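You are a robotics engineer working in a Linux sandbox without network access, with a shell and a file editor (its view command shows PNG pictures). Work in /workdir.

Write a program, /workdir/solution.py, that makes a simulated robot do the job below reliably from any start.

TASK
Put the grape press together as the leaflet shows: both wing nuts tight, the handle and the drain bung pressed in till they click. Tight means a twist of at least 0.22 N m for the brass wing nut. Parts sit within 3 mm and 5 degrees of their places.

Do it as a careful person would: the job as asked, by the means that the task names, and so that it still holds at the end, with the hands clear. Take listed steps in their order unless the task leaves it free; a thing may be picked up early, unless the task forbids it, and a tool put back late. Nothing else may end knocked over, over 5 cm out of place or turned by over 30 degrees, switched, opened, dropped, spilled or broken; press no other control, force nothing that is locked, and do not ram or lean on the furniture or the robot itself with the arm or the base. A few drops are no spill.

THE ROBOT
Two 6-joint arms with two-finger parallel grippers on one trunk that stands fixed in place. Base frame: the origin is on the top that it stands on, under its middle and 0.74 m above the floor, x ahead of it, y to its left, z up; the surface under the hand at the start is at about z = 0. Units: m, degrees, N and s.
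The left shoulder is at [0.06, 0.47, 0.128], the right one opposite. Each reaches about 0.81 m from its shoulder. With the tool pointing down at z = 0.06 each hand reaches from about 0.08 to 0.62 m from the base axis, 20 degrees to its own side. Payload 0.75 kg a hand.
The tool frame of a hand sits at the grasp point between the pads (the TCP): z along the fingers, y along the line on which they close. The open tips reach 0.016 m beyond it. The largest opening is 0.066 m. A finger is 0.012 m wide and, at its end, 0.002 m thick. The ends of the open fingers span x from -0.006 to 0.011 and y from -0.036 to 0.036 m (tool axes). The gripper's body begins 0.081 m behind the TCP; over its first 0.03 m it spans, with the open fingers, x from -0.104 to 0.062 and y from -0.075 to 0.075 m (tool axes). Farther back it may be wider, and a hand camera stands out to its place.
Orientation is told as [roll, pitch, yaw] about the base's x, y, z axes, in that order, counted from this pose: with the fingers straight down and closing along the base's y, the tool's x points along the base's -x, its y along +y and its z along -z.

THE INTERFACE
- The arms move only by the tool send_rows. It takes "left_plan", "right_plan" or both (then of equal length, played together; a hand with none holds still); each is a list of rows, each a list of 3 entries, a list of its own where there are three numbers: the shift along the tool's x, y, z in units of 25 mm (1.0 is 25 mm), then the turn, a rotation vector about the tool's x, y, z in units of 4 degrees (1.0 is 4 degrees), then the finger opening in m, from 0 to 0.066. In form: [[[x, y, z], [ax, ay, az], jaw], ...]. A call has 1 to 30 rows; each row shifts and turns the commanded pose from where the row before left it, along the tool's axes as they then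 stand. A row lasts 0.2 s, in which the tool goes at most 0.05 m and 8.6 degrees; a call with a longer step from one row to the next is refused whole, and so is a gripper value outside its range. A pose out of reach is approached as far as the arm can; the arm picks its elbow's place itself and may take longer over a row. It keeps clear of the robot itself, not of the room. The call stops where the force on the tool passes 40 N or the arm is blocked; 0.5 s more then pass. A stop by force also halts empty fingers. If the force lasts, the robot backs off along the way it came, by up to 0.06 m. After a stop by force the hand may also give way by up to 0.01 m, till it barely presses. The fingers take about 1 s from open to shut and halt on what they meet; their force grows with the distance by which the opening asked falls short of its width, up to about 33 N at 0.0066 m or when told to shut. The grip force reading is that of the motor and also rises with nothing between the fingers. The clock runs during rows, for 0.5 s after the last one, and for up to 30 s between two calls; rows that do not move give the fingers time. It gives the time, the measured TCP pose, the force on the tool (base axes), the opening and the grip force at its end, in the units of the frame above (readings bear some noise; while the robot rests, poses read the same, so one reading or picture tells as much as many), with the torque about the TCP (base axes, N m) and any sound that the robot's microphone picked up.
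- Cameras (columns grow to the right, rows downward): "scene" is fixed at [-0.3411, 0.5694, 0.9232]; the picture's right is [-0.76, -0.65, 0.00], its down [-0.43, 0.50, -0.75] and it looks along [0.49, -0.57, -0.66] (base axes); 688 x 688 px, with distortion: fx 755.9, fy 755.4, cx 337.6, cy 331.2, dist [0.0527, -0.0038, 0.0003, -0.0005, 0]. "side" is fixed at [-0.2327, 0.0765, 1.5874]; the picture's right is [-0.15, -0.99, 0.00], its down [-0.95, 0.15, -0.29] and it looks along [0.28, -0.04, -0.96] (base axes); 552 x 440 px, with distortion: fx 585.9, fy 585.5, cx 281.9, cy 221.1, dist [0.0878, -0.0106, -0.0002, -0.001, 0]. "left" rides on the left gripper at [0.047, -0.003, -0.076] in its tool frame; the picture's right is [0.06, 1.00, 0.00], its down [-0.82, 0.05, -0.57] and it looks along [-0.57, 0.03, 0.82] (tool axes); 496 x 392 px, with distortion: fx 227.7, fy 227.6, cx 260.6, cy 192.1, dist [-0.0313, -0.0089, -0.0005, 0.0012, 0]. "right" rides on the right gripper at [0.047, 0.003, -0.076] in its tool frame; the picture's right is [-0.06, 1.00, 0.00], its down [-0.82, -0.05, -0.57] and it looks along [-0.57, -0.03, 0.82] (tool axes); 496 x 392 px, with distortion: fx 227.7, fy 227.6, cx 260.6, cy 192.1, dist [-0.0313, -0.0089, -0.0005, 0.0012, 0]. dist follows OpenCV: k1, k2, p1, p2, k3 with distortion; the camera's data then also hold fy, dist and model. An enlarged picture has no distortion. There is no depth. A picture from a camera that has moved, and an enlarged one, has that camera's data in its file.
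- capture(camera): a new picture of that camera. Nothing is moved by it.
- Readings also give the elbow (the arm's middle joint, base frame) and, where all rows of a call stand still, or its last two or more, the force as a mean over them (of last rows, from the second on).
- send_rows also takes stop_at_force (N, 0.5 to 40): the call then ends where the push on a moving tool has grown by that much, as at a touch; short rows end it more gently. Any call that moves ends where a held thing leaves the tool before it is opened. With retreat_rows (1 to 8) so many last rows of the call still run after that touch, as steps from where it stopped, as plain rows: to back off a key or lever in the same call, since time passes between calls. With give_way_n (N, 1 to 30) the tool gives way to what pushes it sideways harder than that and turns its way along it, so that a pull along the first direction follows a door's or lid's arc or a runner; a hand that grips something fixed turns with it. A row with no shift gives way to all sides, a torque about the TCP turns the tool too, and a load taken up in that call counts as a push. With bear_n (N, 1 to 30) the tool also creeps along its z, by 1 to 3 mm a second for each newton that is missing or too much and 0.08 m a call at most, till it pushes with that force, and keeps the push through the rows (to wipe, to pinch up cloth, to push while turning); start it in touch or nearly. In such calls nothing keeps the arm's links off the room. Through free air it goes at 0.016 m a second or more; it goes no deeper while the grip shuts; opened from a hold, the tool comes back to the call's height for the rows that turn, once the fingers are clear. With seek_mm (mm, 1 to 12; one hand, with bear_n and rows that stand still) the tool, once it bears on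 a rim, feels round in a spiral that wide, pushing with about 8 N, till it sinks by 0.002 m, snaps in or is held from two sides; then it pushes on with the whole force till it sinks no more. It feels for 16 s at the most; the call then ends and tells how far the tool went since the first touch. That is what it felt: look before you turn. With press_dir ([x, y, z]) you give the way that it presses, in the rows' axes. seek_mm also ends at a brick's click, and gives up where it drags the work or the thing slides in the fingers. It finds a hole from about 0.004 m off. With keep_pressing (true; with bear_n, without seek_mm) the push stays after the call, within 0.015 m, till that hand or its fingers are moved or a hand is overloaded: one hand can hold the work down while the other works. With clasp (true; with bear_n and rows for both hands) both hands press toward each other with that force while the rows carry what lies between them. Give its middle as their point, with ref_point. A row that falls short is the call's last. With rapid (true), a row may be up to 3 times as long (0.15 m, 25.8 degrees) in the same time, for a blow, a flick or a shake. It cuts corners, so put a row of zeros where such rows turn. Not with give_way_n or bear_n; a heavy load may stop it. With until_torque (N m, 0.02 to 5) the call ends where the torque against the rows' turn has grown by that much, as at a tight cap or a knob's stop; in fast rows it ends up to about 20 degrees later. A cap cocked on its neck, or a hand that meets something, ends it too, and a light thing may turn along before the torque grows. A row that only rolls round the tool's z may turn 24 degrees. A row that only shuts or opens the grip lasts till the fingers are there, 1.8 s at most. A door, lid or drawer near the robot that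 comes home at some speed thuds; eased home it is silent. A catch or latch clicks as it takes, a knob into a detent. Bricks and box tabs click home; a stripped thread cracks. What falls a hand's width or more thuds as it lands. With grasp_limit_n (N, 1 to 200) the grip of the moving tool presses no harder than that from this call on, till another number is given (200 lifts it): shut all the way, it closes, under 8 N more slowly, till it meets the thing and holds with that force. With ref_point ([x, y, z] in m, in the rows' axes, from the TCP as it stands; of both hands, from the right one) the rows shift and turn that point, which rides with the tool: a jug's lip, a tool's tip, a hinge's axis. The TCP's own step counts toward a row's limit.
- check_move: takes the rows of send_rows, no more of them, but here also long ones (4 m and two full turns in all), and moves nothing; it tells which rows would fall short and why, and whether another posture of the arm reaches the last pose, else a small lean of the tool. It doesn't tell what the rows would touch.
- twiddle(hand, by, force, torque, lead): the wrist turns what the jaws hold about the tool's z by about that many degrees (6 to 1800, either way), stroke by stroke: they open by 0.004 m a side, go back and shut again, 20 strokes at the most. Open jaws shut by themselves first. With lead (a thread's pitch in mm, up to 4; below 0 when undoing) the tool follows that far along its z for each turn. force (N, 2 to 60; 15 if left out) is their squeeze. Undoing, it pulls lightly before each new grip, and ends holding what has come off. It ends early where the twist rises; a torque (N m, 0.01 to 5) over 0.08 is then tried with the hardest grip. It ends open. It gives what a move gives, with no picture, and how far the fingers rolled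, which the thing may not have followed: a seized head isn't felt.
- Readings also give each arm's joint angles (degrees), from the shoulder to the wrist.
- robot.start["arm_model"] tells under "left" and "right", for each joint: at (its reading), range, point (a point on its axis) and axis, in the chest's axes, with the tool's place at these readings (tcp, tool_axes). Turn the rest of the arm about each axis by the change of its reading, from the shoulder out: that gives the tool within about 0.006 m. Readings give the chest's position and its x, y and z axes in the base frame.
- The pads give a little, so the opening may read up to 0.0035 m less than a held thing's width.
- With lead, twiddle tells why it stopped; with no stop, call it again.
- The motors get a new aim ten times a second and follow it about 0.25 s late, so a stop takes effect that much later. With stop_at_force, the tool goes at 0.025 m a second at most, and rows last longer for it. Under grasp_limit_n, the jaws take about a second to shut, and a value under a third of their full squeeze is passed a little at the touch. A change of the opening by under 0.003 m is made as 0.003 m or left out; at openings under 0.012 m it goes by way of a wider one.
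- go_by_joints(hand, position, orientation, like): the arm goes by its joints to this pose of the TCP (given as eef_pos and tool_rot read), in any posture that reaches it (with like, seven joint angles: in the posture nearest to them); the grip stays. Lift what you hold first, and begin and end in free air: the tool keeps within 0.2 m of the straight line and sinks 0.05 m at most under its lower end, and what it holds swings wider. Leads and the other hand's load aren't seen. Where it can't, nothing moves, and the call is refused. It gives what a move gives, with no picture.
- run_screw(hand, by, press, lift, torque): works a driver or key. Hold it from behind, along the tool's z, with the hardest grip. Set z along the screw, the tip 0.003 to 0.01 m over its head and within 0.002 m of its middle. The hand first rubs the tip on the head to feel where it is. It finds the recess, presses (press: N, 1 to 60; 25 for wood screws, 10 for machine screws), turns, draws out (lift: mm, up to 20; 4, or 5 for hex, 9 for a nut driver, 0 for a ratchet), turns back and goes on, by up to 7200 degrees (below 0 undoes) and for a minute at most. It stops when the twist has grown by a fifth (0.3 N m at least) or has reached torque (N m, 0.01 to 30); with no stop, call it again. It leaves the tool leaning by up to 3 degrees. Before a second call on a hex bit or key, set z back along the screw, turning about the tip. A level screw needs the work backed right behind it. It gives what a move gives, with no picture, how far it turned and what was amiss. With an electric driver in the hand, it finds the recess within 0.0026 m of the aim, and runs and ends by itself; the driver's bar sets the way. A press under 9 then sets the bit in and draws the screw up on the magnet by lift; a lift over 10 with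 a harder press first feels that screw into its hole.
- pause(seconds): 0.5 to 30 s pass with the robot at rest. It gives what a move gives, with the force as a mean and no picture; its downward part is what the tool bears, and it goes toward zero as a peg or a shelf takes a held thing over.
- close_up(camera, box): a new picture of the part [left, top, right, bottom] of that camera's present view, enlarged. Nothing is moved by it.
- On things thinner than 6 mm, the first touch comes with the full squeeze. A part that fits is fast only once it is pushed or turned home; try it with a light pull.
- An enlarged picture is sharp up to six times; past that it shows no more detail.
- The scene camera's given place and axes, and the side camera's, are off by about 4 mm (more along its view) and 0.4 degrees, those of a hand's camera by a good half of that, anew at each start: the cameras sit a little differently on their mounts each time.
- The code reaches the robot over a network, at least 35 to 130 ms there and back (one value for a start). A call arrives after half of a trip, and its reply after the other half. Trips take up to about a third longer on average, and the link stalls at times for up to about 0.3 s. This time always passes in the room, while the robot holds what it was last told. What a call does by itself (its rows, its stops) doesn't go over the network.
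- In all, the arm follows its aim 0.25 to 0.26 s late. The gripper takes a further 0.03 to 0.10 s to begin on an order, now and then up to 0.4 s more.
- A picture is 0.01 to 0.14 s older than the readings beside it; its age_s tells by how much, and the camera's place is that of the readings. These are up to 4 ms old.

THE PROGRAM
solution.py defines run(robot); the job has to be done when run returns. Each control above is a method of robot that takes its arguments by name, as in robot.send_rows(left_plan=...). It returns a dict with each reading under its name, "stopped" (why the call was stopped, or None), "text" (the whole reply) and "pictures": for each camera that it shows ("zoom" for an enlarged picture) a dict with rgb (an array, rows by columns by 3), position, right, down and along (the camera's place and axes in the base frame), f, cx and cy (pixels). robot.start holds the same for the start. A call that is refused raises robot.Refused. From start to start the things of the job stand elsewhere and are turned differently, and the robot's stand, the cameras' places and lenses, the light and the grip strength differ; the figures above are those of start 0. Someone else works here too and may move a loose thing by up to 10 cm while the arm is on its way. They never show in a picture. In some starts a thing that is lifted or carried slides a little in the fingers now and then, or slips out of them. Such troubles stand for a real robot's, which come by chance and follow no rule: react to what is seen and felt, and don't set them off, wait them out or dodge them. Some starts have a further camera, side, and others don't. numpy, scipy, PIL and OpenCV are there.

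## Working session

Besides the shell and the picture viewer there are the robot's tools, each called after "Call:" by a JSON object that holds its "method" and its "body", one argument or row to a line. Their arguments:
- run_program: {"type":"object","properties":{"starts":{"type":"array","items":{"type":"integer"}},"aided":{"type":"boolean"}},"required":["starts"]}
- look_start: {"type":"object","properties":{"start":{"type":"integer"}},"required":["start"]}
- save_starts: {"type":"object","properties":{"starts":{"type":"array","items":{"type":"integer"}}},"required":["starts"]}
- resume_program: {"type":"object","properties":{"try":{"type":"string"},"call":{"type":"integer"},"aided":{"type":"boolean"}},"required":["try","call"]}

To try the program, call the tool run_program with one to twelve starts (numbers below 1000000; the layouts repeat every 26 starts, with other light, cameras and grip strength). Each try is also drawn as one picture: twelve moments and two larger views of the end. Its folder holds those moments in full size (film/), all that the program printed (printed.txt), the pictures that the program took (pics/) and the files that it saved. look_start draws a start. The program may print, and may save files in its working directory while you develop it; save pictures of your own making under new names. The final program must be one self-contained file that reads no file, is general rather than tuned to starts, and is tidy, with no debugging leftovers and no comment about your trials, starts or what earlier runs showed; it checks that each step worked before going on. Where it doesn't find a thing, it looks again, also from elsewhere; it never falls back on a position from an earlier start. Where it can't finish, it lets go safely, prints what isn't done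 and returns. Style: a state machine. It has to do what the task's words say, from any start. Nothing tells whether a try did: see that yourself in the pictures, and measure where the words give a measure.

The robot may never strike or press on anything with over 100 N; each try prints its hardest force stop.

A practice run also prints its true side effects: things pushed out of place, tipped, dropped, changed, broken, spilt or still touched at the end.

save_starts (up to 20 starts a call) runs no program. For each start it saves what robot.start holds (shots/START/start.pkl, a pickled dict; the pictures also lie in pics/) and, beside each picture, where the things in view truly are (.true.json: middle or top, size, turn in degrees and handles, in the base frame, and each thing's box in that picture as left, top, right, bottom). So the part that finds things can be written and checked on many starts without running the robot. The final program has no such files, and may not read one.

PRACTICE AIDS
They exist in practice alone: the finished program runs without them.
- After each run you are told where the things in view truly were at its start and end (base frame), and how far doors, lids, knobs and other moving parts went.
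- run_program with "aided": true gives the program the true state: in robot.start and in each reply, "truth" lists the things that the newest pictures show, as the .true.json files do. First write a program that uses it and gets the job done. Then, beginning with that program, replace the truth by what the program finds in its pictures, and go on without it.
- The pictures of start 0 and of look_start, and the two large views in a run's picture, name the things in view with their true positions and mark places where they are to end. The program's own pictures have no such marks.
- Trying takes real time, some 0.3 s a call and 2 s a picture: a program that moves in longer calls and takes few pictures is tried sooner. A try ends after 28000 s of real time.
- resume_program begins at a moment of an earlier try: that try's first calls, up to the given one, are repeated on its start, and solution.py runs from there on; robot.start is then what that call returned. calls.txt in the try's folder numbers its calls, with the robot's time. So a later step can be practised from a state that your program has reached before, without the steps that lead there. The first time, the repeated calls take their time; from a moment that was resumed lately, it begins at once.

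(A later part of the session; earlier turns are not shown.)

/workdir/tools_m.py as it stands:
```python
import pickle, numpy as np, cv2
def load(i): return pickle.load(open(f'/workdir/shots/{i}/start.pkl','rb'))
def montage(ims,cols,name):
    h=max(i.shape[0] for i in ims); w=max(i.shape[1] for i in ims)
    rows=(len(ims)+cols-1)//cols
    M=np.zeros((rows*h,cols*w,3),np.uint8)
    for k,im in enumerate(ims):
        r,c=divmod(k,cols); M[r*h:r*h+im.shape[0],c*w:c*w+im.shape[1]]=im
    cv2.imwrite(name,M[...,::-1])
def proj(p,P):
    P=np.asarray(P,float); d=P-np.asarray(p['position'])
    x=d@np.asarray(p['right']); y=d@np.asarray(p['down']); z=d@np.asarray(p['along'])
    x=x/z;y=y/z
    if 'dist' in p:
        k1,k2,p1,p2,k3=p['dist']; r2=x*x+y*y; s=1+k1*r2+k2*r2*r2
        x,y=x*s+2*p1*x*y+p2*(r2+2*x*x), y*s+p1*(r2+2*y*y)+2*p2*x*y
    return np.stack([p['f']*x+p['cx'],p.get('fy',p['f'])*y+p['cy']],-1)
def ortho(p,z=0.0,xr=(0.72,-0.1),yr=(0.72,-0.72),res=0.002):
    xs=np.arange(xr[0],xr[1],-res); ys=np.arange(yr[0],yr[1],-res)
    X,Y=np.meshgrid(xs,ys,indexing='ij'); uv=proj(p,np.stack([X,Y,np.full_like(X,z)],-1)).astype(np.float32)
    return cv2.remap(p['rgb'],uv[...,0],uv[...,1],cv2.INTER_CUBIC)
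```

```bash
cd /workdir && cat tmp/t7.py; cat dev.py; ./lg 054_start192 170 | grep -n "" | sed -n '/== eared\|== hoop\|hoop/,$p' | head -120
```

```text
from dev import *
import core,glob,time
def load(run,n):
    c=state(run,'%04d_search'%n); thing,near=c.lost[0]; pics=[]
    for r in c.kept:
        p=Picture(r,r['camera'],r['white'])
        if r['hand']: p.arm=c.arms[HANDS.index(r['hand'])]; p.reading=r['reading']; p.width=r['width']
        pics.append(p)
    c.pictures=pics; return c,thing,near
class F:
    def write(s,x): print(x,end='',file=__import__('sys').stdout)
    def flush(s): pass
if __name__=='__main__':
  for n,n2 in((551,557),(608,614),(663,None)):
    c,thing,near=load('053.160',n); core.DEV.f=F(); core.DEV.pics=False; t0=time.process_time()
    poses=c.likely_poses(thing.kind,(near[:2]-0.2,near[:2]+0.2)); print(len(poses),time.process_time()-t0)
    if not poses or not n2: continue
    p,Ts=shots('053_start160/v/%04d*'%n2)[0]; view=c.view
    c.close_photo=lambda *a:p; c.view=lambda pic,bl=():View(p,p.camera,bl); c.hover=lambda *a:True; c.go_high=lambda *a:True
    ok=c.confirm(thing,poses[:2]); core.DEV.f=None; print(ok,thing.centre,c.things[-1].T)
    if ok:
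        t=c.things[-1]; print([(a.hand[0],BEAM.grips.index(g),round(x.cost,1)) for (a,g),x in zip(c.ways(BEAM),c.takes(t)) if x.cost<NEVER])
        c.setbacks=0; print(c.choose(),c.plan.arm.hand,BEAM.grips.index(c.plan.grip),c.plan.cost,c.plan.rest)
from core import *
from tools_m import montage, load
import pickle
np.set_printoptions(precision=2,suppress=True,linewidth=200)
def overlay(pic,placed,scale=1,blockers=(),gamma=0.75,spacing=3.,crop=None):
    """placed: (mesh, T in camera)"""
    im=(255*(pic.rgb/255.)**gamma).astype(np.uint8)
    if scale!=1: im=cv2.resize(im,None,fx=scale,fy=scale,interpolation=cv2.INTER_CUBIC)
    tri=triangles_in_view(list(placed)+list(blockers)); al=[]
    for m,T in placed:
        o=Outline(pic,m,T,tri,spacing=spacing/scale,limit=4000)
        uv=(pic.pixels(place(T,o.points))+.5)*scale-.5; al.append(uv)
        for u in np.round(uv).astype(int): cv2.circle(im,(int(u[0]),int(u[1])),0,(0,255,255),-1)
    if crop is not None:
        al=np.vstack(al)
        if len(al):
            lo=np.maximum(al.min(0)-crop,0).astype(int); hi=(al.max(0)+crop).astype(int); im=im[lo[1]:hi[1],lo[0]:hi[0]]
    return im
def fitsize(im,s): 
    k=s/max(im.shape[:2]); return cv2.resize(im,None,fx=k,fy=k,interpolation=cv2.INTER_AREA if k<1 else cv2.INTER_CUBIC)
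def fit_dims(maker,d,free,views,sig=(12,8,5,3,2,1.5,1,1),verbose=True,dsig=5.):
    """views: list of [picture, T_world_obj(list), prior sigma(6)]; pose nudge per view"""
    d=dict(d); d0=dict(d); X=[np.zeros(6) for v in views]; nf=len(free)
    for sg in sig:
        m=maker(d); dm=[(maker({**d,k:d[k]+0.05}).corners-m.corners)/0.05 for k in free]
        rows=[]
        for i,(pic,T,pr) in enumerate(views):
            Ci=inverse(pic.camera); Tc=Ci@nudged(T,X[i]); o=Outline(pic,m,Tc,triangles_in_view([(m,Tc)]),limit=1500)
            if len(o)==0: continue
            uv=pic.pixels(place(Tc,o.points)); c,w=edge_candidates(pic,o,uv,int(max(3,2.5*sg)))
            J=np.zeros((len(o),nf+6*len(views)))
            for k in range(nf):
                e=m.edges[o.edge]; dp=dm[k][e[:,0]]*(1-o.share[:,None])+dm[k][e[:,1]]*o.share[:,None]
                J[:,k]=((pic.pixels(place(Tc,o.points+dp*0.01))-uv)*o.normal).sum(1)/0.01
            for k in range(6):
                v=X[i].copy(); v[k]+=1e-5
                J[:,nf+6*i+k]=((pic.pixels(place(Ci@nudged(T,v),o.points))-uv)*o.normal).sum(1)/1e-5
            rows.append((J,c,w))
        J,c,w=(np.concatenate(a) for a in zip(*rows))
        P=np.r_[np.full(nf,1/dsig**2),np.concatenate([1/np.array(v[2])**2 for v in views])]; x0=np.r_[[d[k]-d0[k] for k in free],np.concatenate(X)]
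        dx=np.zeros(len(P))
        for it in range(8):
            r=c-(J@dx)[:,None]; p=w*np.exp(-.5*(r/sg)**2); p/=p.sum(1,keepdims=True)+0.15; W=p.sum(1); t=(p*c).sum(1)
            H=J.T@(J*W[:,None])/(4*sg**2)+np.diag(P); dx=np.linalg.solve(H,J.T@t/(4*sg**2)-P*x0)
        for k,n in enumerate(free): d[n]+=dx[k]
        for i in range(len(views)): X[i]+=dx[nf+6*i:nf+6*i+6]
    sd=np.sqrt(np.diag(np.linalg.inv(H)))
    if verbose: print(', '.join(f'{n}={d[n]:.1f}({sd[k]:.1f})' for k,n in enumerate(free)),' inl %.2f'%W.mean())
    return d,[nudged(v[1],x) for v,x in zip(views,X)]
class Fake:
    def __init__(self,start): self.start=start
def survey_cell(s):
    import glob
    d=pickle.load(open(glob.glob(f'/workdir/runs/012_start{s}/survey.pkl')[0],'rb'))
    c=Cell(Fake(d['start']))
    for a,m,v in zip(c.arms,d['mounts'],d['x'][:24].reshape(2,12)): a.nominal_mount=m; a.offsets=v[:6]; a.mount_error=v[6:]
    c.calibration=Calibration(c.arms,d['base'])
    c.pictures=[unraw(r,c) for r in d['pics']]
    return c
def unraw(r,c):
    p=Picture(r,r['camera'])
    if r['hand']: p.arm=c.arms[HANDS.index(r['hand'])]; p.reading=r['reading']; p.width=r['width']
    return p
def bright(rgb,g=.7): return (255*(rgb/255.)**g).astype(np.uint8)
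def found_cell(s):
    import os
    f=f'/workdir/tmp/things_{s}.pkl'
    if not os.path.exists(f):
        c=survey_cell(s); c.find_things()
        pickle.dump((c.robot.start,[(a.nominal_mount,a.offsets,a.mount_error) for a in c.arms],[([n for n,v in globals().items() if v is t.kind and n.isupper()][0],t.T) for t in c.things]),open(f,'wb'))
    st,A,th=pickle.load(open(f,'rb')); c=Job(Fake(st))
    for a,v in zip(c.arms,A): a.nominal_mount,a.offsets,a.mount_error=v
    c.things=[Thing(globals()[n],T) for n,T in th]; c.base=c.things[0]; c.calibration=Calibration(c.arms,c.base.T)
    return c
LAY=[2,3,5,6,7,9,12,14,16,19,22,23]
def shot(f):
    z=np.load(f); d=dict(rgb=cv2.imdecode(z['jpg'],1),f=z['f'][0],fy=z['f'][1],cx=z['c'][0],cy=z['c'][1])
    if len(z['dist']): d['dist']=z['dist']
    p=Picture(d,z['cam'],z['white']); p.width=float(z['width']); p.tool=z['tool']; return p,z['Ts']
def shots(pat):
    import glob; return [shot(f) for f in sorted(glob.glob('/workdir/runs/'+pat+'.npz'))]
def run_cell(run):
    """the state saved after look in a run, with the survey pictures rebuilt from pics/"""
    import glob,json,core
    from PIL import Image
    f=sorted(glob.glob(f'/workdir/runs/{run}/s/*_found.pkl'))[0]; n=int(os.path.basename(f)[:4])
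    robot=Fake(None); robot.Refused=KeyError
    c=RESTORE(f,robot); pics=[]
    for p in sorted(glob.glob(f'/workdir/runs/{run}/pics/*.png')):
        k,cam=os.path.basename(p)[:-4].split('_')[:2]
        if not 11<int(k)<=n or cam=='zoom': continue
        d=json.load(open(p[:-4]+'.json')); d['rgb']=np.array(Image.open(p).convert('RGB'))
        a=next((a for a in c.arms if a.hand==cam),None)
        pic=Picture(d,white=a.white if a else None)
        if a:
            T=pic.camera@inverse(a.nominal_mount); o=a.offsets; a.offsets=o*0
            pic.arm,pic.width=a,0.066; pic.reading=max(a.postures(T) or [a.solve(T,a.reading)],key=lambda q:q[4]); a.offsets=o
        pics.append(pic)
    return c,pics
_found_cell=found_cell
def found_cell(s):
    import glob
    f=sorted(glob.glob('/workdir/runs/*_start*/s/*_found.pkl'))
    f=[x for x in f if int(x.split('_start')[1].split('/')[0])%26==s]
    if not f: return _found_cell(s)
    robot=Fake(None); robot.Refused=KeyError
    c=RESTORE(f[-1],robot); j=Job.__new__(Job); j.__dict__.update(c.__dict__); return j
def state(run,pat):
    import glob
    robot=Fake(None); robot.Refused=KeyError
    c=RESTORE(sorted(glob.glob(f'/workdir/runs/{run.replace(".","_start")}/s/{pat}*.pkl'))[0],robot); j=Job.__new__(Job); j.__dict__.update(c.__dict__); return j
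6:70 149 find eared hoop 0.63
7:70 149 find top hoop 0.72
8:70 149 find cradle 0.60
9:70 149 find handle 0.69
10:70 149 find block 0.88
11:70 149 find wing nut 0.63
12:70 149 find wing nut 0.59
13:70 149 find bung 0.75
14:70 149 found [('base', [0.299, -0.1, 0.0]), ('leaflet', [0.513, -0.116, 0.1]), ('rack', [0.261, -0.366, 0.014]), ('rack', [0.168, 0.049, 0.014]), ('beam', [0.135, 0.316, 
15:70 149 share [('r', 10, np.float64(0.9)), ('r', 3, np.float64(0.4)), ('r', 3, np.float64(2.6)), ('r', 3, np.float64(0.3)), ('r', 2, np.float64(0.3)), ('r', 2, np.float64(
16:70 149 == stave 1 right grip 10 0.87 [0.12 0.07 0.01] [ 0.31 -0.04  0.01]
17:72 173 refit stave [0.9 1.2 0.3|0.4 0.1 0.5] 0.79 325
18:74 177 at [-0.7 -1.9 -2.0|-0.3 0.0 0.0] q [ 76.67  27.8   73.51  21.    65.03 -58.66]
19:76 180 shut [-0.0 0.5 -0.4|0.2 -0.0 -0.3] 21.70 32.40
20:79 188 hold stave [0.6 -0.1 -1.5|0.3 0.3 0.5] 0.55 494 w 21.70
21:81 190 base [0.9 -0.1 0.7|0.0 -0.0 0.2] 0.65 350
22:84 195 unsettled [0.2 -0.8 5.3|0.1 0.0 -0.4] [-0.1 -0.1 -1.7|-0.3 0.1 0.2] [-0.1 -0.5 -0.8|-0.0 0.0 -0.2] [-0.3 1.3 2.5|0.2 0.1 0.1] [-0.09 -0.02 -0.    0.14  0.01 -0.19]
23:84 195 over [-0.6 1.8 23.6|0.2 0.1 0.1]
24:85 197 gate [0.0 0.6 -4.7|-0.0 0.0 0.1]
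25:86 199 down [0.5 2.4 -0.9|0.4 -0.1 -0.1]
26:90 204 refit stave [-0.2 -0.3 0.2|-0.2 0.1 0.3] 0.60 501
27:90 204 seated [-0.2 -0.3 0.2|-0.2 0.1 0.3] high 0.22 False
28:90 204 share [('r', 3, np.float64(0.4)), ('r', 3, np.float64(2.6)), ('r', 3, np.float64(0.3)), ('r', 2, np.float64(0.3)), ('r', 2, np.float64(0.2)), ('r', 2, np.float64(0
29:90 204 == stave 2 right grip 3 0.38 [0.19 0.07 0.01] [ 0.28 -0.04  0.01]
30:92 212 refit stave [0.9 0.4 0.3|0.0 0.3 0.1] 0.59 367
31:93 214 at [-0.2 -0.5 -1.3|-0.1 0.1 -0.1] q [ 80.    32.43  63.62 -10.59  72.43  44.01]
32:96 218 shut [-0.6 -0.5 -0.1|-0.2 -0.1 -0.0] 10.70 32.00
33:99 227 hold stave [-0.5 1.3 2.3|-0.8 -0.3 -0.0] 0.59 398 w 10.70
34:101 230 base [0.8 0.2 0.1|-0.1 0.1 0.0] 0.69 700
35:104 234 over [-1.2 -0.9 22.1|-0.1 0.1 -0.1]
36:105 236 gate [-0.7 -0.9 -5.7|-0.2 0.3 -0.0]
37:106 238 down [0.7 1.4 0.3|0.1 -0.3 0.4]
38:110 243 refit stave [-0.1 -0.1 0.6|-0.0 0.2 -0.2] 0.58 459
39:110 243 seated [-0.1 -0.1 0.6|-0.0 0.2 -0.2] high 0.69 False
40:110 243 share [('r', 3, np.float64(2.6)), ('r', 3, np.float64(0.3)), ('r', 2, np.float64(0.3)), ('r', 2, np.float64(0.2)), ('r', 2, np.float64(0.3)), ('r', 0, np.float64(
41:110 243 == stave 3 right grip 3 2.58 [0.16 0.1  0.01] [ 0.28 -0.16  0.01]
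42:112 254 refit stave [1.2 0.7 0.5|0.0 0.3 0.2] 0.62 385
43:114 260 at [0.3 -0.1 -1.7|-0.3 0.2 -0.1] q [ 83.55  41.32  47.98 -10.94  79.92  46.22]
44:117 264 unsettled [0.3 -0.1 -1.7|-0.3 0.2 -0.1] [-0.4 -0.7 -2.0|-0.1 0.0 0.1] [-0.5 -0.4 -1.6|-0.0 0.0 0.1] [-0.6 1.1 2.6|0.2 0.1 0.1] [-0.11 -0.04 -0.08  0.06 -0.03 -0.0
45:118 265 shut [0.3 1.2 2.1|0.2 -0.1 0.1] 11.00 32.20
46:122 286 hold stave [0.4 0.4 -0.4|-0.3 -0.0 -0.2] 0.67 411 w 10.70
47:124 288 base [0.2 0.1 -0.4|0.0 -0.0 0.1] 0.68 539
48:127 293 over [0.2 -0.1 21.5|0.0 -0.1 -0.1]
49:128 295 gate [-0.5 0.0 -5.1|-0.1 0.1 0.0]
50:129 297 down [1.6 1.2 0.1|0.2 -0.5 0.1]
51:133 301 refit stave [-0.5 0.5 0.2|0.2 0.4 -0.1] 0.67 460
52:133 301 seated [-0.5 0.5 0.2|0.2 0.4 -0.1] high 0.27 False
53:133 301 share [('r', 3, np.float64(0.3)), ('r', 2, np.float64(0.3)), ('r', 2, np.float64(0.2)), ('r', 2, np.float64(0.3)), ('r', 0, np.float64(0.5)), ('r', 2, np.float64(
54:133 301 == stave 4 right grip 3 0.35 [ 0.23 -0.32  0.01] [ 0.31 -0.16  0.01]
55:136 312 refit stave [1.1 -0.3 -0.4|0.1 -0.2 0.1] 0.70 351
56:138 316 at [-0.4 -0.0 0.6|-0.1 0.1 -0.1] q [  33.29  -11.67  124.31    8.49   81.17 -150.23]
57:139 317 shut [-0.4 -0.0 0.7|-0.1 0.1 -0.1] 10.70 32.20
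58:142 324 hold stave [0.5 -0.6 -0.1|0.3 -0.1 -0.0] 0.64 424 w 10.70
59:144 326 base [-0.4 0.5 0.1|0.2 0.1 0.2] 0.63 567
60:147 331 over [-0.3 -0.9 22.8|0.0 -0.1 -0.0]
61:148 333 gate [0.1 0.1 -4.6|0.0 0.0 0.2]
62:149 335 down [0.1 0.6 -0.1|0.1 0.2 0.3]
63:153 339 refit stave [-0.8 -0.0 0.3|0.0 0.3 0.1] 0.61 457
64:153 339 seated [-0.8 -0.0 0.3|0.0 0.3 0.1] high 0.36 False
65:153 339 share [('r', 2, np.float64(0.3)), ('r', 2, np.float64(0.2)), ('r', 2, np.float64(0.3)), ('r', 0, np.float64(0.5)), ('r', 2, np.float64(0.3)), ('r', 2, np.float64(
66:153 339 == stave 5 right grip 2 0.32 [ 0.23 -0.37  0.01] [ 0.34 -0.06  0.01]
67:155 345 refit stave [0.6 -0.3 -0.4|0.1 -0.1 0.0] 0.66 394
68:157 349 at [-0.5 0.6 -0.0|-0.2 -0.1 -0.1] q [  27.68  -21.39  131.97    3.4    76.64 -154.47]
69:158 350 shut [-0.4 0.8 0.0|-0.1 -0.1 -0.1] 10.70 32.30
70:161 357 hold stave [0.8 0.3 -0.3|-0.2 -0.2 -0.1] 0.62 439 w 10.70
71:163 360 base [0.5 0.0 0.7|-0.0 0.0 0.1] 0.59 595
72:166 364 over [-0.9 -1.7 20.4|-0.3 0.2 0.1]
73:167 366 gate [1.1 0.4 -6.8|0.0 -0.1 -0.0]
74:168 368 down [1.4 1.2 -0.1|0.2 -0.2 0.1]
75:172 372 refit stave [0.4 -0.1 0.8|0.1 0.1 0.1] 0.63 486
76:172 372 seated [0.4 -0.1 0.8|0.1 0.1 0.1] high 0.82 False
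77:172 372 share [('r', 2, np.float64(0.2)), ('r', 2, np.float64(0.3)), ('r', 0, np.float64(0.5)), ('r', 2, np.float64(0.3)), ('r', 2, np.float64(0.3)), ('r', 2, np.float64(
78:172 372 == stave 6 right grip 2 0.25 [ 0.18 -0.    0.01] [ 0.26 -0.06  0.01]
79:174 378 refit stave [0.7 0.3 1.0|0.1 0.2 -0.1] 0.58 402
80:175 380 at [-0.1 0.2 -0.2|-0.0 -0.1 -0.2] q [77.88 21.97 79.4  -5.21 72.61 41.19]
81:176 382 shut [-0.7 -0.2 -0.2|-0.1 -0.0 -0.2] 10.70 32.10
82:179 386 hold stave [-1.0 -0.3 2.7|0.1 -0.2 0.0] 0.58 392 w 10.70
83:181 388 base [0.9 0.3 -0.5|-0.0 0.0 -0.1] 0.63 508
84:183 392 over [-0.2 -0.1 21.3|-0.0 -0.0 0.1]
85:184 393 gate [0.2 -0.4 -5.1|-0.1 0.0 -0.3]
86:185 395 down [1.6 1.7 0.6|0.3 -0.4 -0.0]
87:189 400 refit stave [-0.4 -0.4 1.2|-0.0 0.3 0.2] 0.59 491
88:189 400 seated [-0.4 -0.4 1.2|-0.0 0.3 0.2] high 1.27 False
89:189 400 share [('r', 2, np.float64(0.3)), ('r', 0, np.float64(0.5)), ('r', 2, np.float64(0.3)), ('r', 2, np.float64(0.3)), ('r', 2, np.float64(0.9)), ('r', 2, np.float64(
90:189 400 == stave 7 right grip 2 0.30 [0.15 0.03 0.01] [ 0.26 -0.14  0.01]
91:191 404 refit stave [0.6 0.5 0.8|0.2 0.2 0.1] 0.52 402 0.52
92:193 408 at [0.4 -0.9 -2.5|-0.3 0.0 0.0] q [81.84 28.41 69.46 -5.32 76.72 44.42]
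93:197 414 shut [-0.0 0.6 1.3|0.1 -0.1 0.2] 11.00 31.80
94:200 420 hold stave [-0.6 -0.3 0.4|0.1 -0.1 -0.1] 0.65 401 w 10.70
95:202 423 base [0.2 0.4 -0.2|0.0 0.1 0.1] 0.61 486
96:205 428 over [0.1 -0.1 23.0|0.2 -0.0 -0.1]
97:206 430 gate [-0.1 0.6 -6.7|-0.0 0.2 0.1]
98:207 431 down [1.7 1.7 -0.0|0.3 -0.4 0.1]
99:211 436 refit stave [0.3 0.5 0.8|0.1 0.1 0.1] 0.68 486
100:211 436 seated [0.3 0.5 0.8|0.1 0.1 0.1] high 0.88 False
101:211 436 share [('r', 0, np.float64(0.5)), ('r', 2, np.float64(0.3)), ('r', 2, np.float64(0.3)), ('r', 2, np.float64(0.9)), ('r', 2, np.float64(0.9))]
102:211 436 == stave 8 right grip 0 0.53 [ 0.24 -0.41  0.01] [ 0.34 -0.14  0.01]
103:213 442 refit stave [0.6 0.3 -0.2|0.1 -0.0 0.0] 0.62 361
104:214 444 at [-0.5 -0.3 -0.6|0.0 0.3 0.2] q [ 15.5  -23.19 133.69   2.15  77.6   13.41]
105:215 445 shut [-0.5 -0.4 -0.6|-0.0 0.3 0.2] 10.70 31.50
106:218 453 hold stave [0.1 0.4 0.4|-0.2 0.0 -0.1] 0.72 348 w 10.70
107:220 455 base [-0.2 0.4 0.2|-0.0 0.1 0.1] 0.57 441
108:221 457 over [-0.0 0.1 21.7|-0.0 -0.0 0.0]
109:222 459 gate [-0.1 -0.1 -5.0|-0.1 -0.1 0.0]
110:223 461 down [0.0 0.3 -0.1|0.2 -0.1 -0.1]
111:227 465 refit stave [-0.0 0.7 0.9|0.2 0.1 -0.0] 0.68 419
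112:227 465 seated [-0.0 0.7 0.9|0.2 0.1 -0.0] high 0.90 False
113:227 465 share [('r', 2, np.float64(0.3)), ('r', 2, np.float64(0.3)), ('r', 2, np.float64(0.9)), ('r', 2, np.float64(0.9))]
114:227 465 == stave 9 right grip 2 0.32 [ 0.29 -0.41  0.01] [ 0.35 -0.08  0.01]
115:229 470 refit stave [0.2 -0.3 -0.3|0.0 0.1 -0.1] 0.62 399
116:230 473 at [0.7 -0.2 1.0|0.2 -0.2 0.1] q [ 15.79 -24.75 134.37  -2.1   62.6   15.37]
117:233 477 shut [-0.1 0.4 -0.1|0.1 0.0 0.1] 10.70 32.10
118:236 486 hold stave [0.3 0.6 1.3|-0.3 -0.1 0.3] 0.65 410 w 10.70
119:238 489 base [0.4 -0.1 0.2|-0.0 0.1 0.1] 0.63 391
120:239 490 over [-0.2 -0.1 20.2|-0.1 -0.1 0.1]
121:240 492 gate [0.3 0.3 -3.5|0.1 -0.2 -0.1]
122:241 494 down [0.4 0.7 0.5|0.2 -0.3 0.1]
123:245 498 refit stave [-0.0 -0.3 1.0|-0.0 0.1 0.5] 0.65 488
124:245 498 seated [-0.0 -0.3 1.0|-0.0 0.1 0.5] high 1.02 False
125:245 498 share [('r', 2, np.float64(0.3)), ('r', 2, np.float64(0.9)), ('r', 2, np.float64(0.9))]
```

```bash
cd /workdir && cat src/j_hands.py src/h_cell.py
```

```text
# ---------------------------------------------------------------- taking, carrying and leaving things

class Setback(Exception):
    """A step did not go as planned."""


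class Hands(Planner):
    """The moves that all steps share.  One arm works at a time while the other waits at home."""

    def __init__(self, robot):
        super().__init__(robot)
        self.held = self.hold = self.holder = None

    def balls(self, arm):
        return carried_balls(self.held.kind, self.hold, arm.width) if self.holder is arm else hand_balls(arm.jaw)

    def route(self, arm, q):
        path = any_path(arm, arm.q, q, self.balls(arm), self.solids(self.held))
        if path is None:
            raise Setback("no free path")
        return path

    def travel(self, arm, path):
        room = path_gaps(arm, path, self.balls(arm), self.solids(self.held))
        arm.shed_drift()
        arm.follow(path, np.clip(room / 0.025, 0.25, 1.0))

    def room_for_jaw(self, arm, jaw):
        sweep = np.vstack([hand_balls(width) for width in np.linspace(arm.jaw, jaw, 5)])
        return path_gaps(arm, [arm.q], sweep, self.solids(), 0.03)[0]

    def go(self, arm, q, jaw=None):
        """Goes to a posture; the empty fingers take a new opening first, where they have the room."""
        if jaw is not None and abs(jaw - arm.jaw) > 1 * MM:
            if self.room_for_jaw(arm, jaw) < 6 * MM:
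                for path in ways_out(arm, arm.q, self.balls(arm), self.solids())[:1]:
                    self.travel(arm, path)
            if self.room_for_jaw(arm, jaw) < 0.02:
                arm.set_jaw(jaw)
            arm.jaw = jaw
        self.travel(arm, self.route(arm, q))

    def open_to_look(self, arm):
        """Opens shut fingers, which hide what is under them, as far as there is room."""
        if arm.jaw < 0.02:
            arm.set_jaw(next((jaw for jaw in (0.04, 0.03) if self.room_for_jaw(arm, jaw) > 3 * MM), 0.02))

    def move(self, arm, q, jaw=None):
        for other in self.arms:
            if other is not arm and np.abs(other.q - self.home(other)).max() > 5 * DEG:
                self.arm = other
                self.go(other, self.home(other), OPEN)
        self.arm = arm
        self.go(arm, q, jaw)

    def line(self, arm, T, speed=0.3, **options):
        path = arm.straight(arm.q, T, 0.005)
        if path is None:
            raise Setback("out of reach")
        arm.follow(path, speed, **options)

    def back_off(self, arm, direction):
        """Draws the hand back in a straight line, as far as it has room and reach for."""
        for length in (0.04, 0.02, 0.008):
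            path = arm.straight(arm.q, shifted(arm.tool, direction * length), 0.005)
            if path is not None:
                room = path_gaps(arm, path, self.balls(arm), self.solids(self.held))
                if room[-1] > min(room[0], 5 * MM) - 1 * MM:
                    return arm.follow(path, 0.3, learn=False)

    # looking closely

    def close_photo(self, arm, points, margin):
        """An enlarged picture around some points."""
        local = place(inverse(arm.camera(arm.reading)), points)
        uv, size = arm.lens.pixels(local), arm.lens.size
        pad = margin * arm.lens.f[0] / max(0.05, local[:, 2].mean())
        low, high = np.clip(uv.min(0) - pad, 0, size), np.clip(uv.max(0) + pad, 0, size)
        half = size / 2 * max(0.2, ((high - low) / size).max())
        if half[0] > 0.42 * size[0]:
            return arm.photo()
        centre = np.clip((low + high) / 2, half, size - half)
        return arm.photo(np.r_[centre - half, centre + half])

    def sight(self, arm, thing, shift, lean, depth, others=(), enough=0.52):
        """Fits a resting thing in a close picture; where it shows badly, more widely and from other poses too."""
        kind, fits = thing.kind, []
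        picture = self.close_photo(arm, place(thing.T, kind.balls[:, :3]), 3 * shift * MM)
        view = self.view(picture, self.blockers(thing))
        cov = spread((shift, shift, depth), (lean, lean, max(1.5, 0.04 * shift / kind.radius)))

        def fit_at(T, scale):
            return find_pose(kind.mesh, T, about(cov * scale ** 2, T[:3, 3] - place(T, kind.centre)), [view])
        starts = [thing.T] if thing.T[2, 2] > 0.7 else [thing.T, spun(thing.T, thing.centre, math.pi)]
        fit = max((fit_at(T, 1) for T in starts), key=lambda fit: fit.share)
        if fit.share < enough:
            fits = [fit_at(T, 2) for T in [thing.T, *others]]
        best = max([fit] + fits, key=lambda other: other.share)
        if best.share < 0.52 and (kind is NUT or kind is BUNG and abs(best.T[2, 2]) < 0.7):
            angles = np.arange(20, 180 if abs(best.T[2, 2]) > 0.7 else 360, 20) * DEG
            fits += [fit_at(spun(best.T, thing.centre, angle), 2) for angle in angles]
        LOG('refit', kind.name, f6(offset(thing.T, fit.T)), fit.share, fit.count, *[round(f.share, 2) for f in fits])  #D
        fit = max([fit] + [other for other in fits if other.count > 40], key=lambda other: other.share + 0.07 * (other is fit))
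        SHOW('refit ' + kind.name, view, (kind.mesh, fit.T))  #D
        return fit

    def refit(self, arm, thing, shift=4.0, lean=0.8, depth=1.2, others=()):
        """Measures anew where a resting thing is."""
        fit = self.sight(arm, thing, shift, lean, depth, others)
        if fit.share < 0.3 or fit.count < 40:
            thing.missed += 1
            if thing.seat is None or thing.missed > 2:
                self.lose(thing, thing.centre)
            raise Setback(f"the {thing.kind.name} is not where it was")
        thing.T, thing.missed = fit.T, 0

    def lose(self, thing, near):
        """Notes that a thing has to be looked for, first of all near a point."""
        if thing is self.held:
            self.held = self.holder = self.arm.load = None
        self.things.remove(thing)
        thing.seat, thing.missed = None, 0
        self.lost.append((thing, near))

    def see_hold(self, arm):
        """Measures how the held thing sits in the fingers; it may have slid, or swung about the line between them."""
        kind, best = self.held.kind, None
        picture = self.close_photo(arm, place(arm.tool @ self.hold, kind.balls[:, :3]), 0.012)
        view, tool = self.view(picture, self.blockers(self.held)), arm.forward(picture.reading + arm.offsets)
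        droop = np.r_[0, 0, 0, np.cross(place(self.hold, kind.centre) - PINCH * MM, tool[2, :3])] * 4 * DEG / 0.07
        for swing, scale in [(0, 1), (0, 3)] + [(sign * swing, 2) for swing in (15, 30, 45, 65, 85) for sign in (1, -1)]:
            hold = pose(PINCH * MM, rot_y(swing * DEG)) @ pose(-PINCH * MM) @ self.hold
            cov = spread((2 * scale, 0.7, 2 * scale), (1.5, 4 * scale, 1.5)) + np.outer(droop, droop)
            cov = turned(about(cov, hold[:3, 3] - PINCH * MM), tool[:3, :3])
            fit = find_pose(kind.mesh, tool @ hold, cov, [view], 2 + scale, 1500 * scale)
            LOG('hold', kind.name, f6(offset(self.hold, inverse(tool) @ fit.T)), fit.share, fit.count, 'w', arm.width * 1e3)  #D
            if best is None or fit.share > best.share + 0.05 and fit.count > 40:
                best = fit
            if best.share > (0.38 if scale == 3 else 0.5):
                break
        SHOW('hold ' + kind.name, view, (kind.mesh, best.T))  #D
        if best.share < 0.35 or best.count < 40:
            raise Setback(f"the {kind.name} has slipped")
        self.hold = inverse(tool) @ best.T

    def open_view(self, arm, path):
        """The index of the last posture on a path at which nothing hides the held thing from the camera."""
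        points = place(inverse(arm.mount) @ self.hold, self.held.kind.balls[:, :3])
        points = points[arm.lens.inside(arm.lens.pixels(points)) & (points[:, 2] > 0.02)]
        hiding = []
        for q in path:
            view = View(arm.lens, arm.forward(q) @ arm.mount, self.blockers(self.held))
            hiding.append(hidden(points * (1 + 0.03 / np.linalg.norm(points, axis=1, keepdims=True)), view.blockers).sum())
        return len(path) - 1 - int(np.argmin(hiding[::-1]))

    def see_press(self, arm, spot=None):
        """The base's pose as this arm finds it, all over or closely around a spot; the beam shows it too, once it is on."""
        picture, calibration = arm.photo() if spot is None else self.close_photo(arm, spot[None], 0.03), self.calibration
        beams = [beam for beam in self.all(BEAM) if beam.seat]
        mesh = joined(BASE.mesh, *[BEAM.mesh.moved(BEAM_SEAT.T[:3, 3], BEAM_SEAT.T[:3, :3]) for _ in beams])
        blockers = self.blockers(self.base, self.held, *beams)
        if self.holder is arm:
            blockers.append((self.held.kind.mesh, arm.tool @ self.hold))
        view, prior = self.view(picture, blockers), calibration.base
        fit = find_pose(mesh, prior, calibration.doubt(arm, picture.reading) + spread(0.8, 0.15), [view], 2, 300)
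        LOG('base', f6(offset(prior, fit.T)), fit.share, fit.count, 'sd', f6(np.sqrt(np.diag(fit.cov))))  #D
        SHOW('base', view, (mesh, fit.T))  #D
        return fit.T if fit.share > 0.4 and fit.count > 60 else prior

    # taking and leaving

    def grasp(self, arm, thing, grip, stop):
        self.move(arm, stop.back, grip.opening)
        self.refit(arm, thing, others=[flat_pose(*thing.centre[:2], yaw_of(thing.T) + angle) @ rest
                                       for rest in thing.kind.rests for angle in (0, math.pi) if thing.kind is HANDLE])
        thing.T = min(thing.kind.alike(thing.T), key=lambda T: norm(offset(T, stop.T)[3:]))
        if not thing.kind.turns:
            thing.T = thing.T @ flat_pose(0, 0, yaw_of(inverse(thing.T) @ stop.T))
        if norm(offset(thing.T, stop.T)[3:]) > 20 * DEG:
            raise Setback(f"the {thing.kind.name} lies another way")
        tool = thing.T @ grip.T
        arm.settle(tool @ pose(-Z * BACK_OFF), tolerance=1.5 * MM, tries=1)
        self.line(arm, tool)
        LOG('at', f6(offset(tool, arm.tool)), 'q', arm.q / DEG)  #D
        if arm.settle(tool, tolerance=0.8 * MM, height=0.7) > 3 * MM:
            raise Setback(f"the hand does not get to the {thing.kind.name}")
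        before = arm.tool
        arm.set_jaw(0)
        LOG('shut', f6(offset(tool, arm.tool)), arm.width * 1e3, arm.reply[arm.hand + '_finger_force'])  #D
        if not grip.widths[0] < arm.width < grip.widths[1]:
            raise Setback(f"the fingers missed the {thing.kind.name}")
        hold = inverse(before) @ thing.T
        pinched = place(grip.T, PINCH * MM)
        hold[1, 3] -= place(hold, pinched)[1]
        self.held, self.hold, self.holder, arm.dropped = thing, hold, arm, False
        arm.load = thing.kind.mass, place(hold, thing.kind.centre)
        self.line(arm, raised(arm.tool, LIFT))

    def posture_for(self, arm, T, q):
        """The posture near q that puts the held thing at the pose T."""
        found = arm.posture_near(T @ inverse(self.hold), q)
        if found is None:
            raise Setback("out of reach")
        return found

    def bring(self, arm, T, speed, **options):
        """Moves the held thing straight to the pose T, and tells how far above that it has stayed."""
        self.line(arm, T @ inverse(self.hold), speed, **options)
        return self.height_over(arm, T)

    def height_over(self, arm, T):
        """How far the held thing's highest point is above where the pose T puts it."""
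        points = self.held.kind.balls[:, :3]
        return (place(arm.tool @ self.hold, points) - place(T, points))[:, 2].max()

    def let_go(self, arm, opening, back_off=BACK_OFF):
        self.held.T = arm.tool @ self.hold
        self.held = self.holder = arm.load = None
        arm.follow([arm.q, arm.q], learn=False, relax=False)
        arm.set_jaw(opening)
        path = arm.straight(arm.q, arm.tool @ pose(-Z * back_off), 0.005)
        if path is None:
            self.back_off(arm, UP)
        elif back_off:
            arm.follow(path, 0.4)

# ---------------------------------------------------------------- the work cell

STAND = [tube(54, 0, 90), tube(36, 0, 700)] + [tube(r, 0, z, at=(60, y)) for y in (470, -470)
                                                for r, z in ((106, 22), (78, 90), (62, 180))]
GUARDED = [tube(r, 0, z, at=(60, y)) for y in (470, -470) for r, z in ((113, 90), (40, 200))] + [tube(60, 0, 700)]
UNSEEN = [box(2000, 2000, 0, 195), box(400, 2000, 0, 265, at=(690, 0))]
SURVEY_SPOTS = np.array([(x, side * y) for side in (1, -1) for x, y in
                         ((0.2, 0.64), (0.43, 0.56), (0.22, 0.36), (0.44, 0.3), (0.1, 0.16), (0.36, 0.06))])


class Cell:
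    """Both arms, their cameras, and what they have seen of the bench."""

    def __init__(self, robot):
        self.robot = robot
        self.arms = [Arm(robot, hand) for hand in HANDS]
        self.fixed_cameras = [name for name in robot.start["pictures"] if name not in HANDS]
        self.calibration, self.pictures, self.things, self.lost = None, [], [], []

    def home(self, arm):
        return np.array([-8 * arm.side, -22, 88, 0, 105, -8 * arm.side]) * DEG

    def view(self, picture, blockers=()):
        arm = picture.arm
        if arm is None:
            return View(picture, picture.camera, blockers)
        tool = arm.forward(picture.reading + arm.offsets)
        return View(picture, tool @ arm.mount, arm.fingers(tool, picture.width) + list(blockers))

    def fixed_photo(self, name):
        return Picture(self.robot.capture(camera=name)["pictures"][name])

    def go_high(self, arm, q):
        path = free_path(arm, arm.q, q, OPEN_HAND, self.solids() + UNSEEN)
        if path is not None:
            arm.follow(path)
        return path is not None

    def high_viewpoints(self, arm, target, distances, **options):
        found = viewpoints(arm, target, distances, **options)
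        clear = path_gaps(arm, found, OPEN_HAND, self.solids() + UNSEEN, 0.04)
        return [q for q, gap in zip(found, clear) if gap > 0.03]

    def rise(self):
        for arm in self.arms:
            for top in (0.29, 0.26, 0.23):
                path = arm.straight(arm.q, raised(arm.tool, max(0.005, top - arm.tool[2, 3])))
                if path is not None:
                    arm.follow(path, learn=False)
                    break
            arm.read_mount()

    def hover(self, arm, target):
        """Takes the hand high above a point, so that its camera looks down on it; tells whether it got there."""
        def cost(q):
            ray = unit(target - arm.camera(q - arm.offsets)[:3, 3])
            return travel_time(arm, arm.q, q) + 6 * (1 + ray[2])
        return any(self.go_high(arm, q) for q in sorted(self.high_viewpoints(arm, target, (0.36, 0.42), aside=-22 * DEG), key=cost))

    def survey(self, targets):
        """Pictures of places on the bench, each by the nearer arm, and those of the fixed cameras."""
        for arm in self.arms:
            for x, y in targets:
                if (y >= 0) == (arm.side > 0) and self.hover(arm, np.array([x, y, 0])):
                    self.pictures.append(arm.photo())
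            self.go_high(arm, self.home(arm))
        self.pictures += [self.fixed_photo(name) for name in self.fixed_cameras]

    def find_base(self):
        views = [self.view(picture) for picture in self.pictures]
        fits = []
        for group in [views] + [[view] for view in views]:
            for score, T in Survey(group).places(BASE, np.eye(4), 1):
                if score > 0.35:
                    fits += [(find_pose(BASE.mesh, T, spread((10, 10, 6), (2, 2, 5)), [view]), view) for view in group[:1]]
        fit, view = max(fits, key=lambda pair: pair[0].share * min(1, pair[0].count / 250)
                        + 0.2 * (pair[1].picture.arm is None))
        self.calibration = Calibration(self.arms, flat_pose(*fit.T[:2, 3], yaw_of(fit.T)))
        for arm in self.arms:
            self.calibration.add_fingers(arm, [picture for picture in self.pictures if picture.arm is arm])
        return fit

    def sight_base(self, picture, blockers=(), least=0.42):
        """Fits the base in a hand camera's picture and, if it shows well, improves the calibration."""
        calibration = self.calibration
        doubt = calibration.doubt(picture.arm, picture.reading)
        wide = np.trace(doubt[:3, :3]) > (5 * MM) ** 2
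        fit = find_pose(BASE.mesh, calibration.base, doubt + spread(1.5, 0.5), [self.view(picture, blockers)],
                        tries=4 if wide else 1, samples=5000 if wide else 300)
        good = fit.share > least and fit.count > 150
        if good:
            calibration.add(picture.arm, picture.reading, fit)
        return fit if good else None

    def calibrate(self, arm, wanted=7):
        calibration, seen = self.calibration, 0
        options = self.high_viewpoints(arm, calibration.base[:3, 3] + UP * 0.03, (0.3, 0.34))
        noise = np.linalg.inv(spread((0.3, 0.3, 0.8), 0.25))

        def worth(q):
            gain = np.linalg.slogdet(np.eye(6) + noise @ calibration.doubt(arm, q - arm.offsets))[1]
            time = travel_time(arm, arm.q, q)
            return (gain if seen else 0) - 0.35 * time - 0.05 * time ** 2
        while options and seen < wanted:
            q = options.pop(int(np.argmax([worth(q) for q in options])))
            if arm.allows(q) and self.go_high(arm, q):
                self.pictures.append(arm.photo())
                seen += self.sight_base(self.pictures[-1]) is not None
        return seen

    def find_things(self):
        survey = Survey([self.view(picture) for picture in self.pictures])
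        self.base = Thing(BASE, self.calibration.base)
        self.things = [self.base]
        survey.explain(BASE.mesh, self.base.T)
        for kind in (LEAFLET, FULL_RACK, FULL_RACK, BEAM, FOLLOWER, HOOP, TOP, CRADLE, HANDLE, BLOCK, NUT, NUT, BUNG):
            score, T = survey.find(kind, kind.rests)[0]
            LOG('find', kind.name, score)  #D
            if score > (0.2 if kind.grips else 0.3):
                survey.explain(kind.mesh, T)
                self.things.append(Thing(RACK if kind is FULL_RACK else kind, T))
                if kind is FULL_RACK:
                    self.things += [Thing(STAVE, T @ pose(np.r_[at, RACK_FLOOR_Z] * MM)) for at in POCKETS]
            elif kind.grips:
                self.lost.append((Thing(kind, np.eye(4)), None))
        self.pictures = []

    def all(self, kind):
        return [thing for thing in self.things if thing.kind is kind]

    def loose(self, kind):
        return [thing for thing in self.all(kind) if thing.seat is None]

    def solids(self, *without):
        return STAND + [solid for thing in self.things if thing not in without for solid in thing.solids()]

    def blockers(self, *without):
        return [(thing.kind.mesh, thing.T) for thing in self.things if thing not in without]
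```

```bash
cd /workdir && ./lg 054_start192 190 | sed -n '/== eared hoop\|== hoop/,$p' | head -75; ./sb 054_start189 2 60 170
```

```text
307 612 == eared hoop left grip 3 4.27 [0.41 0.09 0.  ] [ 0.3  -0.1   0.12]
310 620 refit eared hoop [0.3 0.5 0.4|0.1 0.1 -0.0] 0.74 700
312 624 at [-0.6 0.0 2.3|-0.1 0.1 0.1] q [ -55.51   19.68  116.18   64.77   39.03 -109.21]
316 630 shut [0.0 0.4 1.4|0.1 -0.1 -0.0] 42.00 31.40
319 636 hold eared hoop [-0.4 0.4 0.3|0.4 -0.1 0.0] 0.76 617 w 42.00
321 638 base [0.8 0.6 0.5|-0.0 0.1 -0.1] 0.38 86
324 642 unsettled [-0.6 -1.3 4.8|0.1 -0.1 -0.3] [0.2 1.0 -0.9|0.0 -0.1 0.2] [0.4 -1.8 0.2|0.2 0.1 -0.1] [1.4 -1.0 -1.6|0.2 -0.4 0.0] [ 0.05 -0.2   0.33  0.03 -0.05 -0.55] [-0.1  -0.05 -0.07 
324 642 over [1.6 -0.9 66.5|0.2 -0.4 0.0]
325 644 gate [0.7 0.3 -3.0|-0.1 -0.2 0.1]
326 644 hold eared hoop [9.6 1.7 11.3|-4.9 0.1 3.9] 0.70 700 w 41.50
327 647 !! send_rows stopped in row 8 (left hand): the held thing left the tool; cmd=meas [] [73.3, 88.3] 
328 647 SETBACK insert eared hoop stopped in row 8 (left hand): the held thing left the tool;  ['lower', 'bring', 'line']
331 648 snap held left [ 0.3 -0.   0.2] w 15.50
335 652 snap recover left [0.27 0.   0.23] w 23.50
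350 678 search eared hoop 0.00 [(0.21, array([ 0.35, -0.09,  0.01]), array([0., 0., 1.])), (0.16, array([0.27, 0.05, 0.01]), array([-0.,  0.,  1.])), (0.14, array([0.42, 0.04, 0.01]), array(
350 678 search eared hoop 0.13 [(0.36, array([ 0.3 , -0.1 ,  0.14]), array([ 0., -0.,  1.]))]
352 682 refit eared hoop [-6.2 -3.0 -0.2|-0.2 0.1 -1.3] 0.09 467 0.20
353 682 refit eared hoop [-5.3 -2.6 -1.0|0.0 -1.8 -1.3] 0.07 443 0.23
356 688 refit eared hoop [-1.6 0.0 0.4|-0.3 -0.5 -0.6] 0.03 700 0.03
357 688 refit eared hoop [-0.0 4.5 -1.5|1.7 -7.5 -1.3] 0.03 700 0.03
360 695 refit eared hoop [-0.5 16.4 0.1|1.3 -1.0 3.2] 0.21 183 0.27
361 695 refit eared hoop [0.1 7.2 -0.4|-15.3 -1.5 -1.6] 0.23 191 0.20
390 740 search eared hoop 0.00 [(0.3, array([0.05, 0.52, 0.01]), array([-0., -0.,  1.])), (0.25, array([0.09, 0.63, 0.01]), array([ 0., -0.,  1.])), (0.25, array([ 0.05, -0.51,  0.01]), arra
390 740 search eared hoop 0.13 [(0.35, array([ 0.3 , -0.1 ,  0.14]), array([-0., -0.,  1.]))]
392 746 refit eared hoop [6.7 -16.9 -0.3|-0.3 -1.2 -1.7] 0.10 700 0.09
393 746 refit eared hoop [4.3 -16.1 2.2|-7.0 4.9 -0.2] 0.10 700 0.10
396 755 refit eared hoop [-2.9 5.3 -0.8|-1.5 0.1 -0.1] 0.05 700 0.05
397 755 refit eared hoop [-1.9 -0.5 -3.8|-13.4 1.1 -0.4] 0.06 700 0.08
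400 764 refit eared hoop [7.1 -3.1 -1.5|-0.2 -0.2 0.3] 0.08 700 0.08
401 764 refit eared hoop [6.1 -3.2 -7.4|1.0 4.7 1.6] 0.09 700 0.12
404 772 refit eared hoop [-0.6 0.3 -0.2|0.6 -0.3 1.0] 0.06 700 0.06
405 772 refit eared hoop [-0.5 0.6 0.6|0.3 -7.4 0.5] 0.06 700 0.12
408 780 refit eared hoop [-2.9 3.8 0.1|-0.6 0.3 -2.1] 0.07 700 0.07
409 780 refit eared hoop [1.3 2.6 8.3|1.1 -1.4 0.3] 0.07 700 0.07
410 784 SETBACK search eared hoop the eared hoop is not to be found []
414 787 snap recover right [ 0.3  -0.44  0.39] w 66.00
430 811 search eared hoop 0.00 [(0.23, array([ 0.36, -0.1 ,  0.01]), array([-0., -0.,  1.])), (0.19, array([ 0.28, -0.13,  0.01]), array([0., 0., 1.])), (0.18, array([ 0.39, -0.18,  0.01]), 
430 811 search eared hoop 0.13 [(0.34, array([ 0.3 , -0.11,  0.14]), array([-0.,  0.,  1.]))]
432 815 refit eared hoop [1.3 0.5 0.4|0.2 0.2 1.4] 0.05 665 0.13
433 815 refit eared hoop [5.2 -2.9 -3.3|-5.7 3.0 -1.3] 0.05 700 0.22
436 822 refit eared hoop [-1.4 1.1 -0.0|0.5 -0.6 -0.6] 0.03 700 0.03
437 822 refit eared hoop [-0.8 1.2 6.9|3.2 -4.6 -0.1] 0.02 700 0.03
440 829 refit eared hoop [4.5 13.6 -0.1|-1.2 -0.8 0.1] 0.23 221 0.25
441 829 refit eared hoop [8.9 6.8 0.6|-16.0 -2.6 -0.9] 0.24 298 0.29
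470 876 search eared hoop 0.00 [(0.29, array([ 0.05, -0.51,  0.01]), array([ 0., -0.,  1.])), (0.26, array([0.01, 0.54, 0.01]), array([-0.,  0.,  1.])), (0.26, array([-0.07,  0.52,  0.01]), 
470 876 search eared hoop 0.13 [(0.36, array([ 0.3 , -0.1 ,  0.14]), array([-0.,  0.,  1.]))]
472 882 refit eared hoop [8.9 0.1 -1.1|-2.4 0.4 2.5] 0.09 700 0.08
473 882 refit eared hoop [10.5 -0.2 -1.0|-2.3 3.5 2.3] 0.09 700 0.12
476 891 refit eared hoop [0.7 -0.3 0.1|0.5 -0.0 -0.3] 0.07 700 0.06
477 891 refit eared hoop [2.0 0.5 3.8|0.9 -0.7 -0.0] 0.06 700 0.07
480 899 refit eared hoop [1.3 -15.4 0.0|-0.4 -0.1 2.4] 0.06 700 0.07
481 899 refit eared hoop [7.1 -4.1 11.2|-0.7 2.3 -0.3] 0.06 700 0.10
484 907 refit eared hoop [13.0 7.4 0.2|0.6 0.1 -0.3] 0.06 700 0.05
485 907 refit eared hoop [-0.9 1.4 1.0|-0.8 1.0 1.2] 0.06 700 0.06
488 915 refit eared hoop [-2.8 -0.0 0.5|-0.8 1.4 -1.2] 0.06 700 0.06
489 915 refit eared hoop [0.9 3.0 11.8|0.0 0.6 -1.5] 0.06 700 0.08
490 919 SETBACK search eared hoop the eared hoop is not to be found []
494 922 snap recover right [ 0.3  -0.43  0.39] w 66.00
509 945 search eared hoop 0.00 [(0.13, array([ 0.38, -0.16,  0.01]), array([-0.,  0.,  1.])), (0.13, array([0.43, 0.03, 0.01]), array([-0., -0.,  1.])), (0.12, array([0.26, 0.13, 0.01]), arr
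509 945 search eared hoop 0.13 [(0.35, array([ 0.3 , -0.1 ,  0.14]), array([-0.,  0.,  1.]))]
511 949 refit eared hoop [-1.6 -0.3 -0.1|0.1 -0.6 -0.6] 0.03 700 0.03
512 949 refit eared hoop [-0.0 -1.2 0.5|3.1 -4.8 -1.7] 0.02 700 0.03
515 956 refit eared hoop [4.5 14.1 0.5|-0.2 0.0 -0.2] 0.25 235 0.26
516 956 refit eared hoop [9.0 6.3 0.3|-16.8 -3.2 -1.3] 0.24 308 0.26
546 1006 search eared hoop 0.00 [(0.28, array([0.04, 0.61, 0.01]), array([-0.,  0.,  1.])), (0.26, array([-0.07,  0.52,  0.01]), array([ 0., -0.,  1.])), (0.26, array([-0.07,  0.59,  0.01]),
546 1006 search eared hoop 0.13 [(0.34, array([ 0.3 , -0.1 ,  0.14]), array([-0.,  0.,  1.]))]
548 1011 refit eared hoop [1.3 -12.4 -0.3|1.6 0.8 -2.2] 0.07 700 0.08
549 1011 refit eared hoop [-0.8 -12.5 10.2|3.3 0.8 -0.9] 0.08 700 0.10
552 1019 refit eared hoop [0.4 1.4 -0.2|-0.6 -1.6 -1.2] 0.06 700 0.08
553 1019 refit eared hoop [1.0 1.7 2.5|-1.3 -2.8 -1.1] 0.05 700 0.11
556 1027 refit eared hoop [3.9 -12.7 0.5|-0.4 -0.0 1.3] 0.06 700 0.07
557 1027 refit eared hoop [7.3 -9.1 -11.4|4.9 -4.7 -1.0] 0.08 700 0.08
560 1037 refit eared hoop [9.8 -0.9 0.7|-0.0 1.4 2.0] 0.09 700 0.09
561 1037 refit eared hoop [8.0 -2.2 -4.0|2.6 4.1 2.4] 0.08 700 0.12
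564 1046 refit eared hoop [4.8 -2.7 1.0|0.8 -0.7 0.1] 0.14 700 0.14
370 708 == top hoop right grip 0 1.70 [ 0.33 -0.29  0.  ] [ 0.3  -0.05  0.12]
374 719 refit top hoop [-0.6 0.0 -0.2|0.0 0.0 -0.0] 0.01 641 0.03
374 719 SETBACK take top hoop the top hoop is not where it was ['grasp', 'refit']
--
519 968 down [5.3 1.2 18.3|2.1 -2.0 -0.2]
521 973 !! send_rows stopped in row 7 (right hand): the held thing left the tool; cmd=meas [] [87.0, 76.7] 
522 973 SETBACK insert beam stopped in row 7 (right hand): the held thing left the tool; ['travel', 'follow', 'track']
--
554 1022 shut [1.2 -3.2 -0.7|-0.5 0.4 -0.6] 9.70 33.60
555 1024 !! send_rows stopped in row 7 (right hand): the held thing left the tool; cmd=meas [] [87.5, 84.8] 
556 1025 SETBACK take beam stopped in row 7 (right hand): the held thing left the tool; ['grasp', 'line', 'follow']
--
589 1076 shut [-0.6 -0.0 0.6|0.1 0.1 0.1] 9.70 33.20
590 1078 !! send_rows stopped in row 6 (right hand): the held thing left the tool; cmd=meas [] [87.5, 85.6] 
591 1078 SETBACK take beam stopped in row 6 (right hand): the held thing left the tool; ['grasp', 'line', 'follow']
--
634 1145 down [6.7 1.5 18.4|2.1 -2.3 -0.2]
636 1149 !! send_rows stopped in row 6 (right hand): the held thing left the tool; cmd=meas [] [87.4, 79.8] 
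637 1150 SETBACK insert beam stopped in row 6 (right hand): the held thing left the tool; ['travel', 'follow', 'track']
--
669 1199 shut [1.2 -4.1 -1.3|-0.5 0.3 -0.8] 9.70 33.50
670 1201 !! send_rows stopped in row 7 (right hand): the held thing left the tool; cmd=meas [] [87.3, 83.7] 
671 1202 SETBACK take beam stopped in row 7 (right hand): the held thing left the tool; ['grasp', 'line', 'follow']
--
702 1250 shut [1.4 -4.4 -0.7|-0.7 0.2 -0.9] 9.70 33.10
703 1252 !! send_rows stopped in row 7 (right hand): the held thing left the tool; cmd=meas [] [87.4, 84.3] 
704 1253 SETBACK take beam stopped in row 7 (right hand): the held thing left the tool; ['grasp', 'line', 'follow']
--
737 1304 shut [-0.2 0.3 -0.9|-0.0 0.1 -0.1] 9.70 32.80
738 1306 !! send_rows stopped in row 6 (right hand): the held thing left the tool; cmd=meas [] [87.6, 79.6] 
739 1306 SETBACK take beam stopped in row 6 (right hand): the held thing left the tool; ['grasp', 'line', 'follow']
--
771 1355 shut [0.5 -0.6 -0.2|-0.1 0.0 -0.0] 9.70 32.70
772 1357 !! send_rows stopped in row 6 (right hand): the held thing left the tool; cmd=meas [] [87.3, 80.9] 
773 1358 SETBACK take beam stopped in row 6 (right hand): the held thing left the tool; ['grasp', 'line', 'follow']
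```

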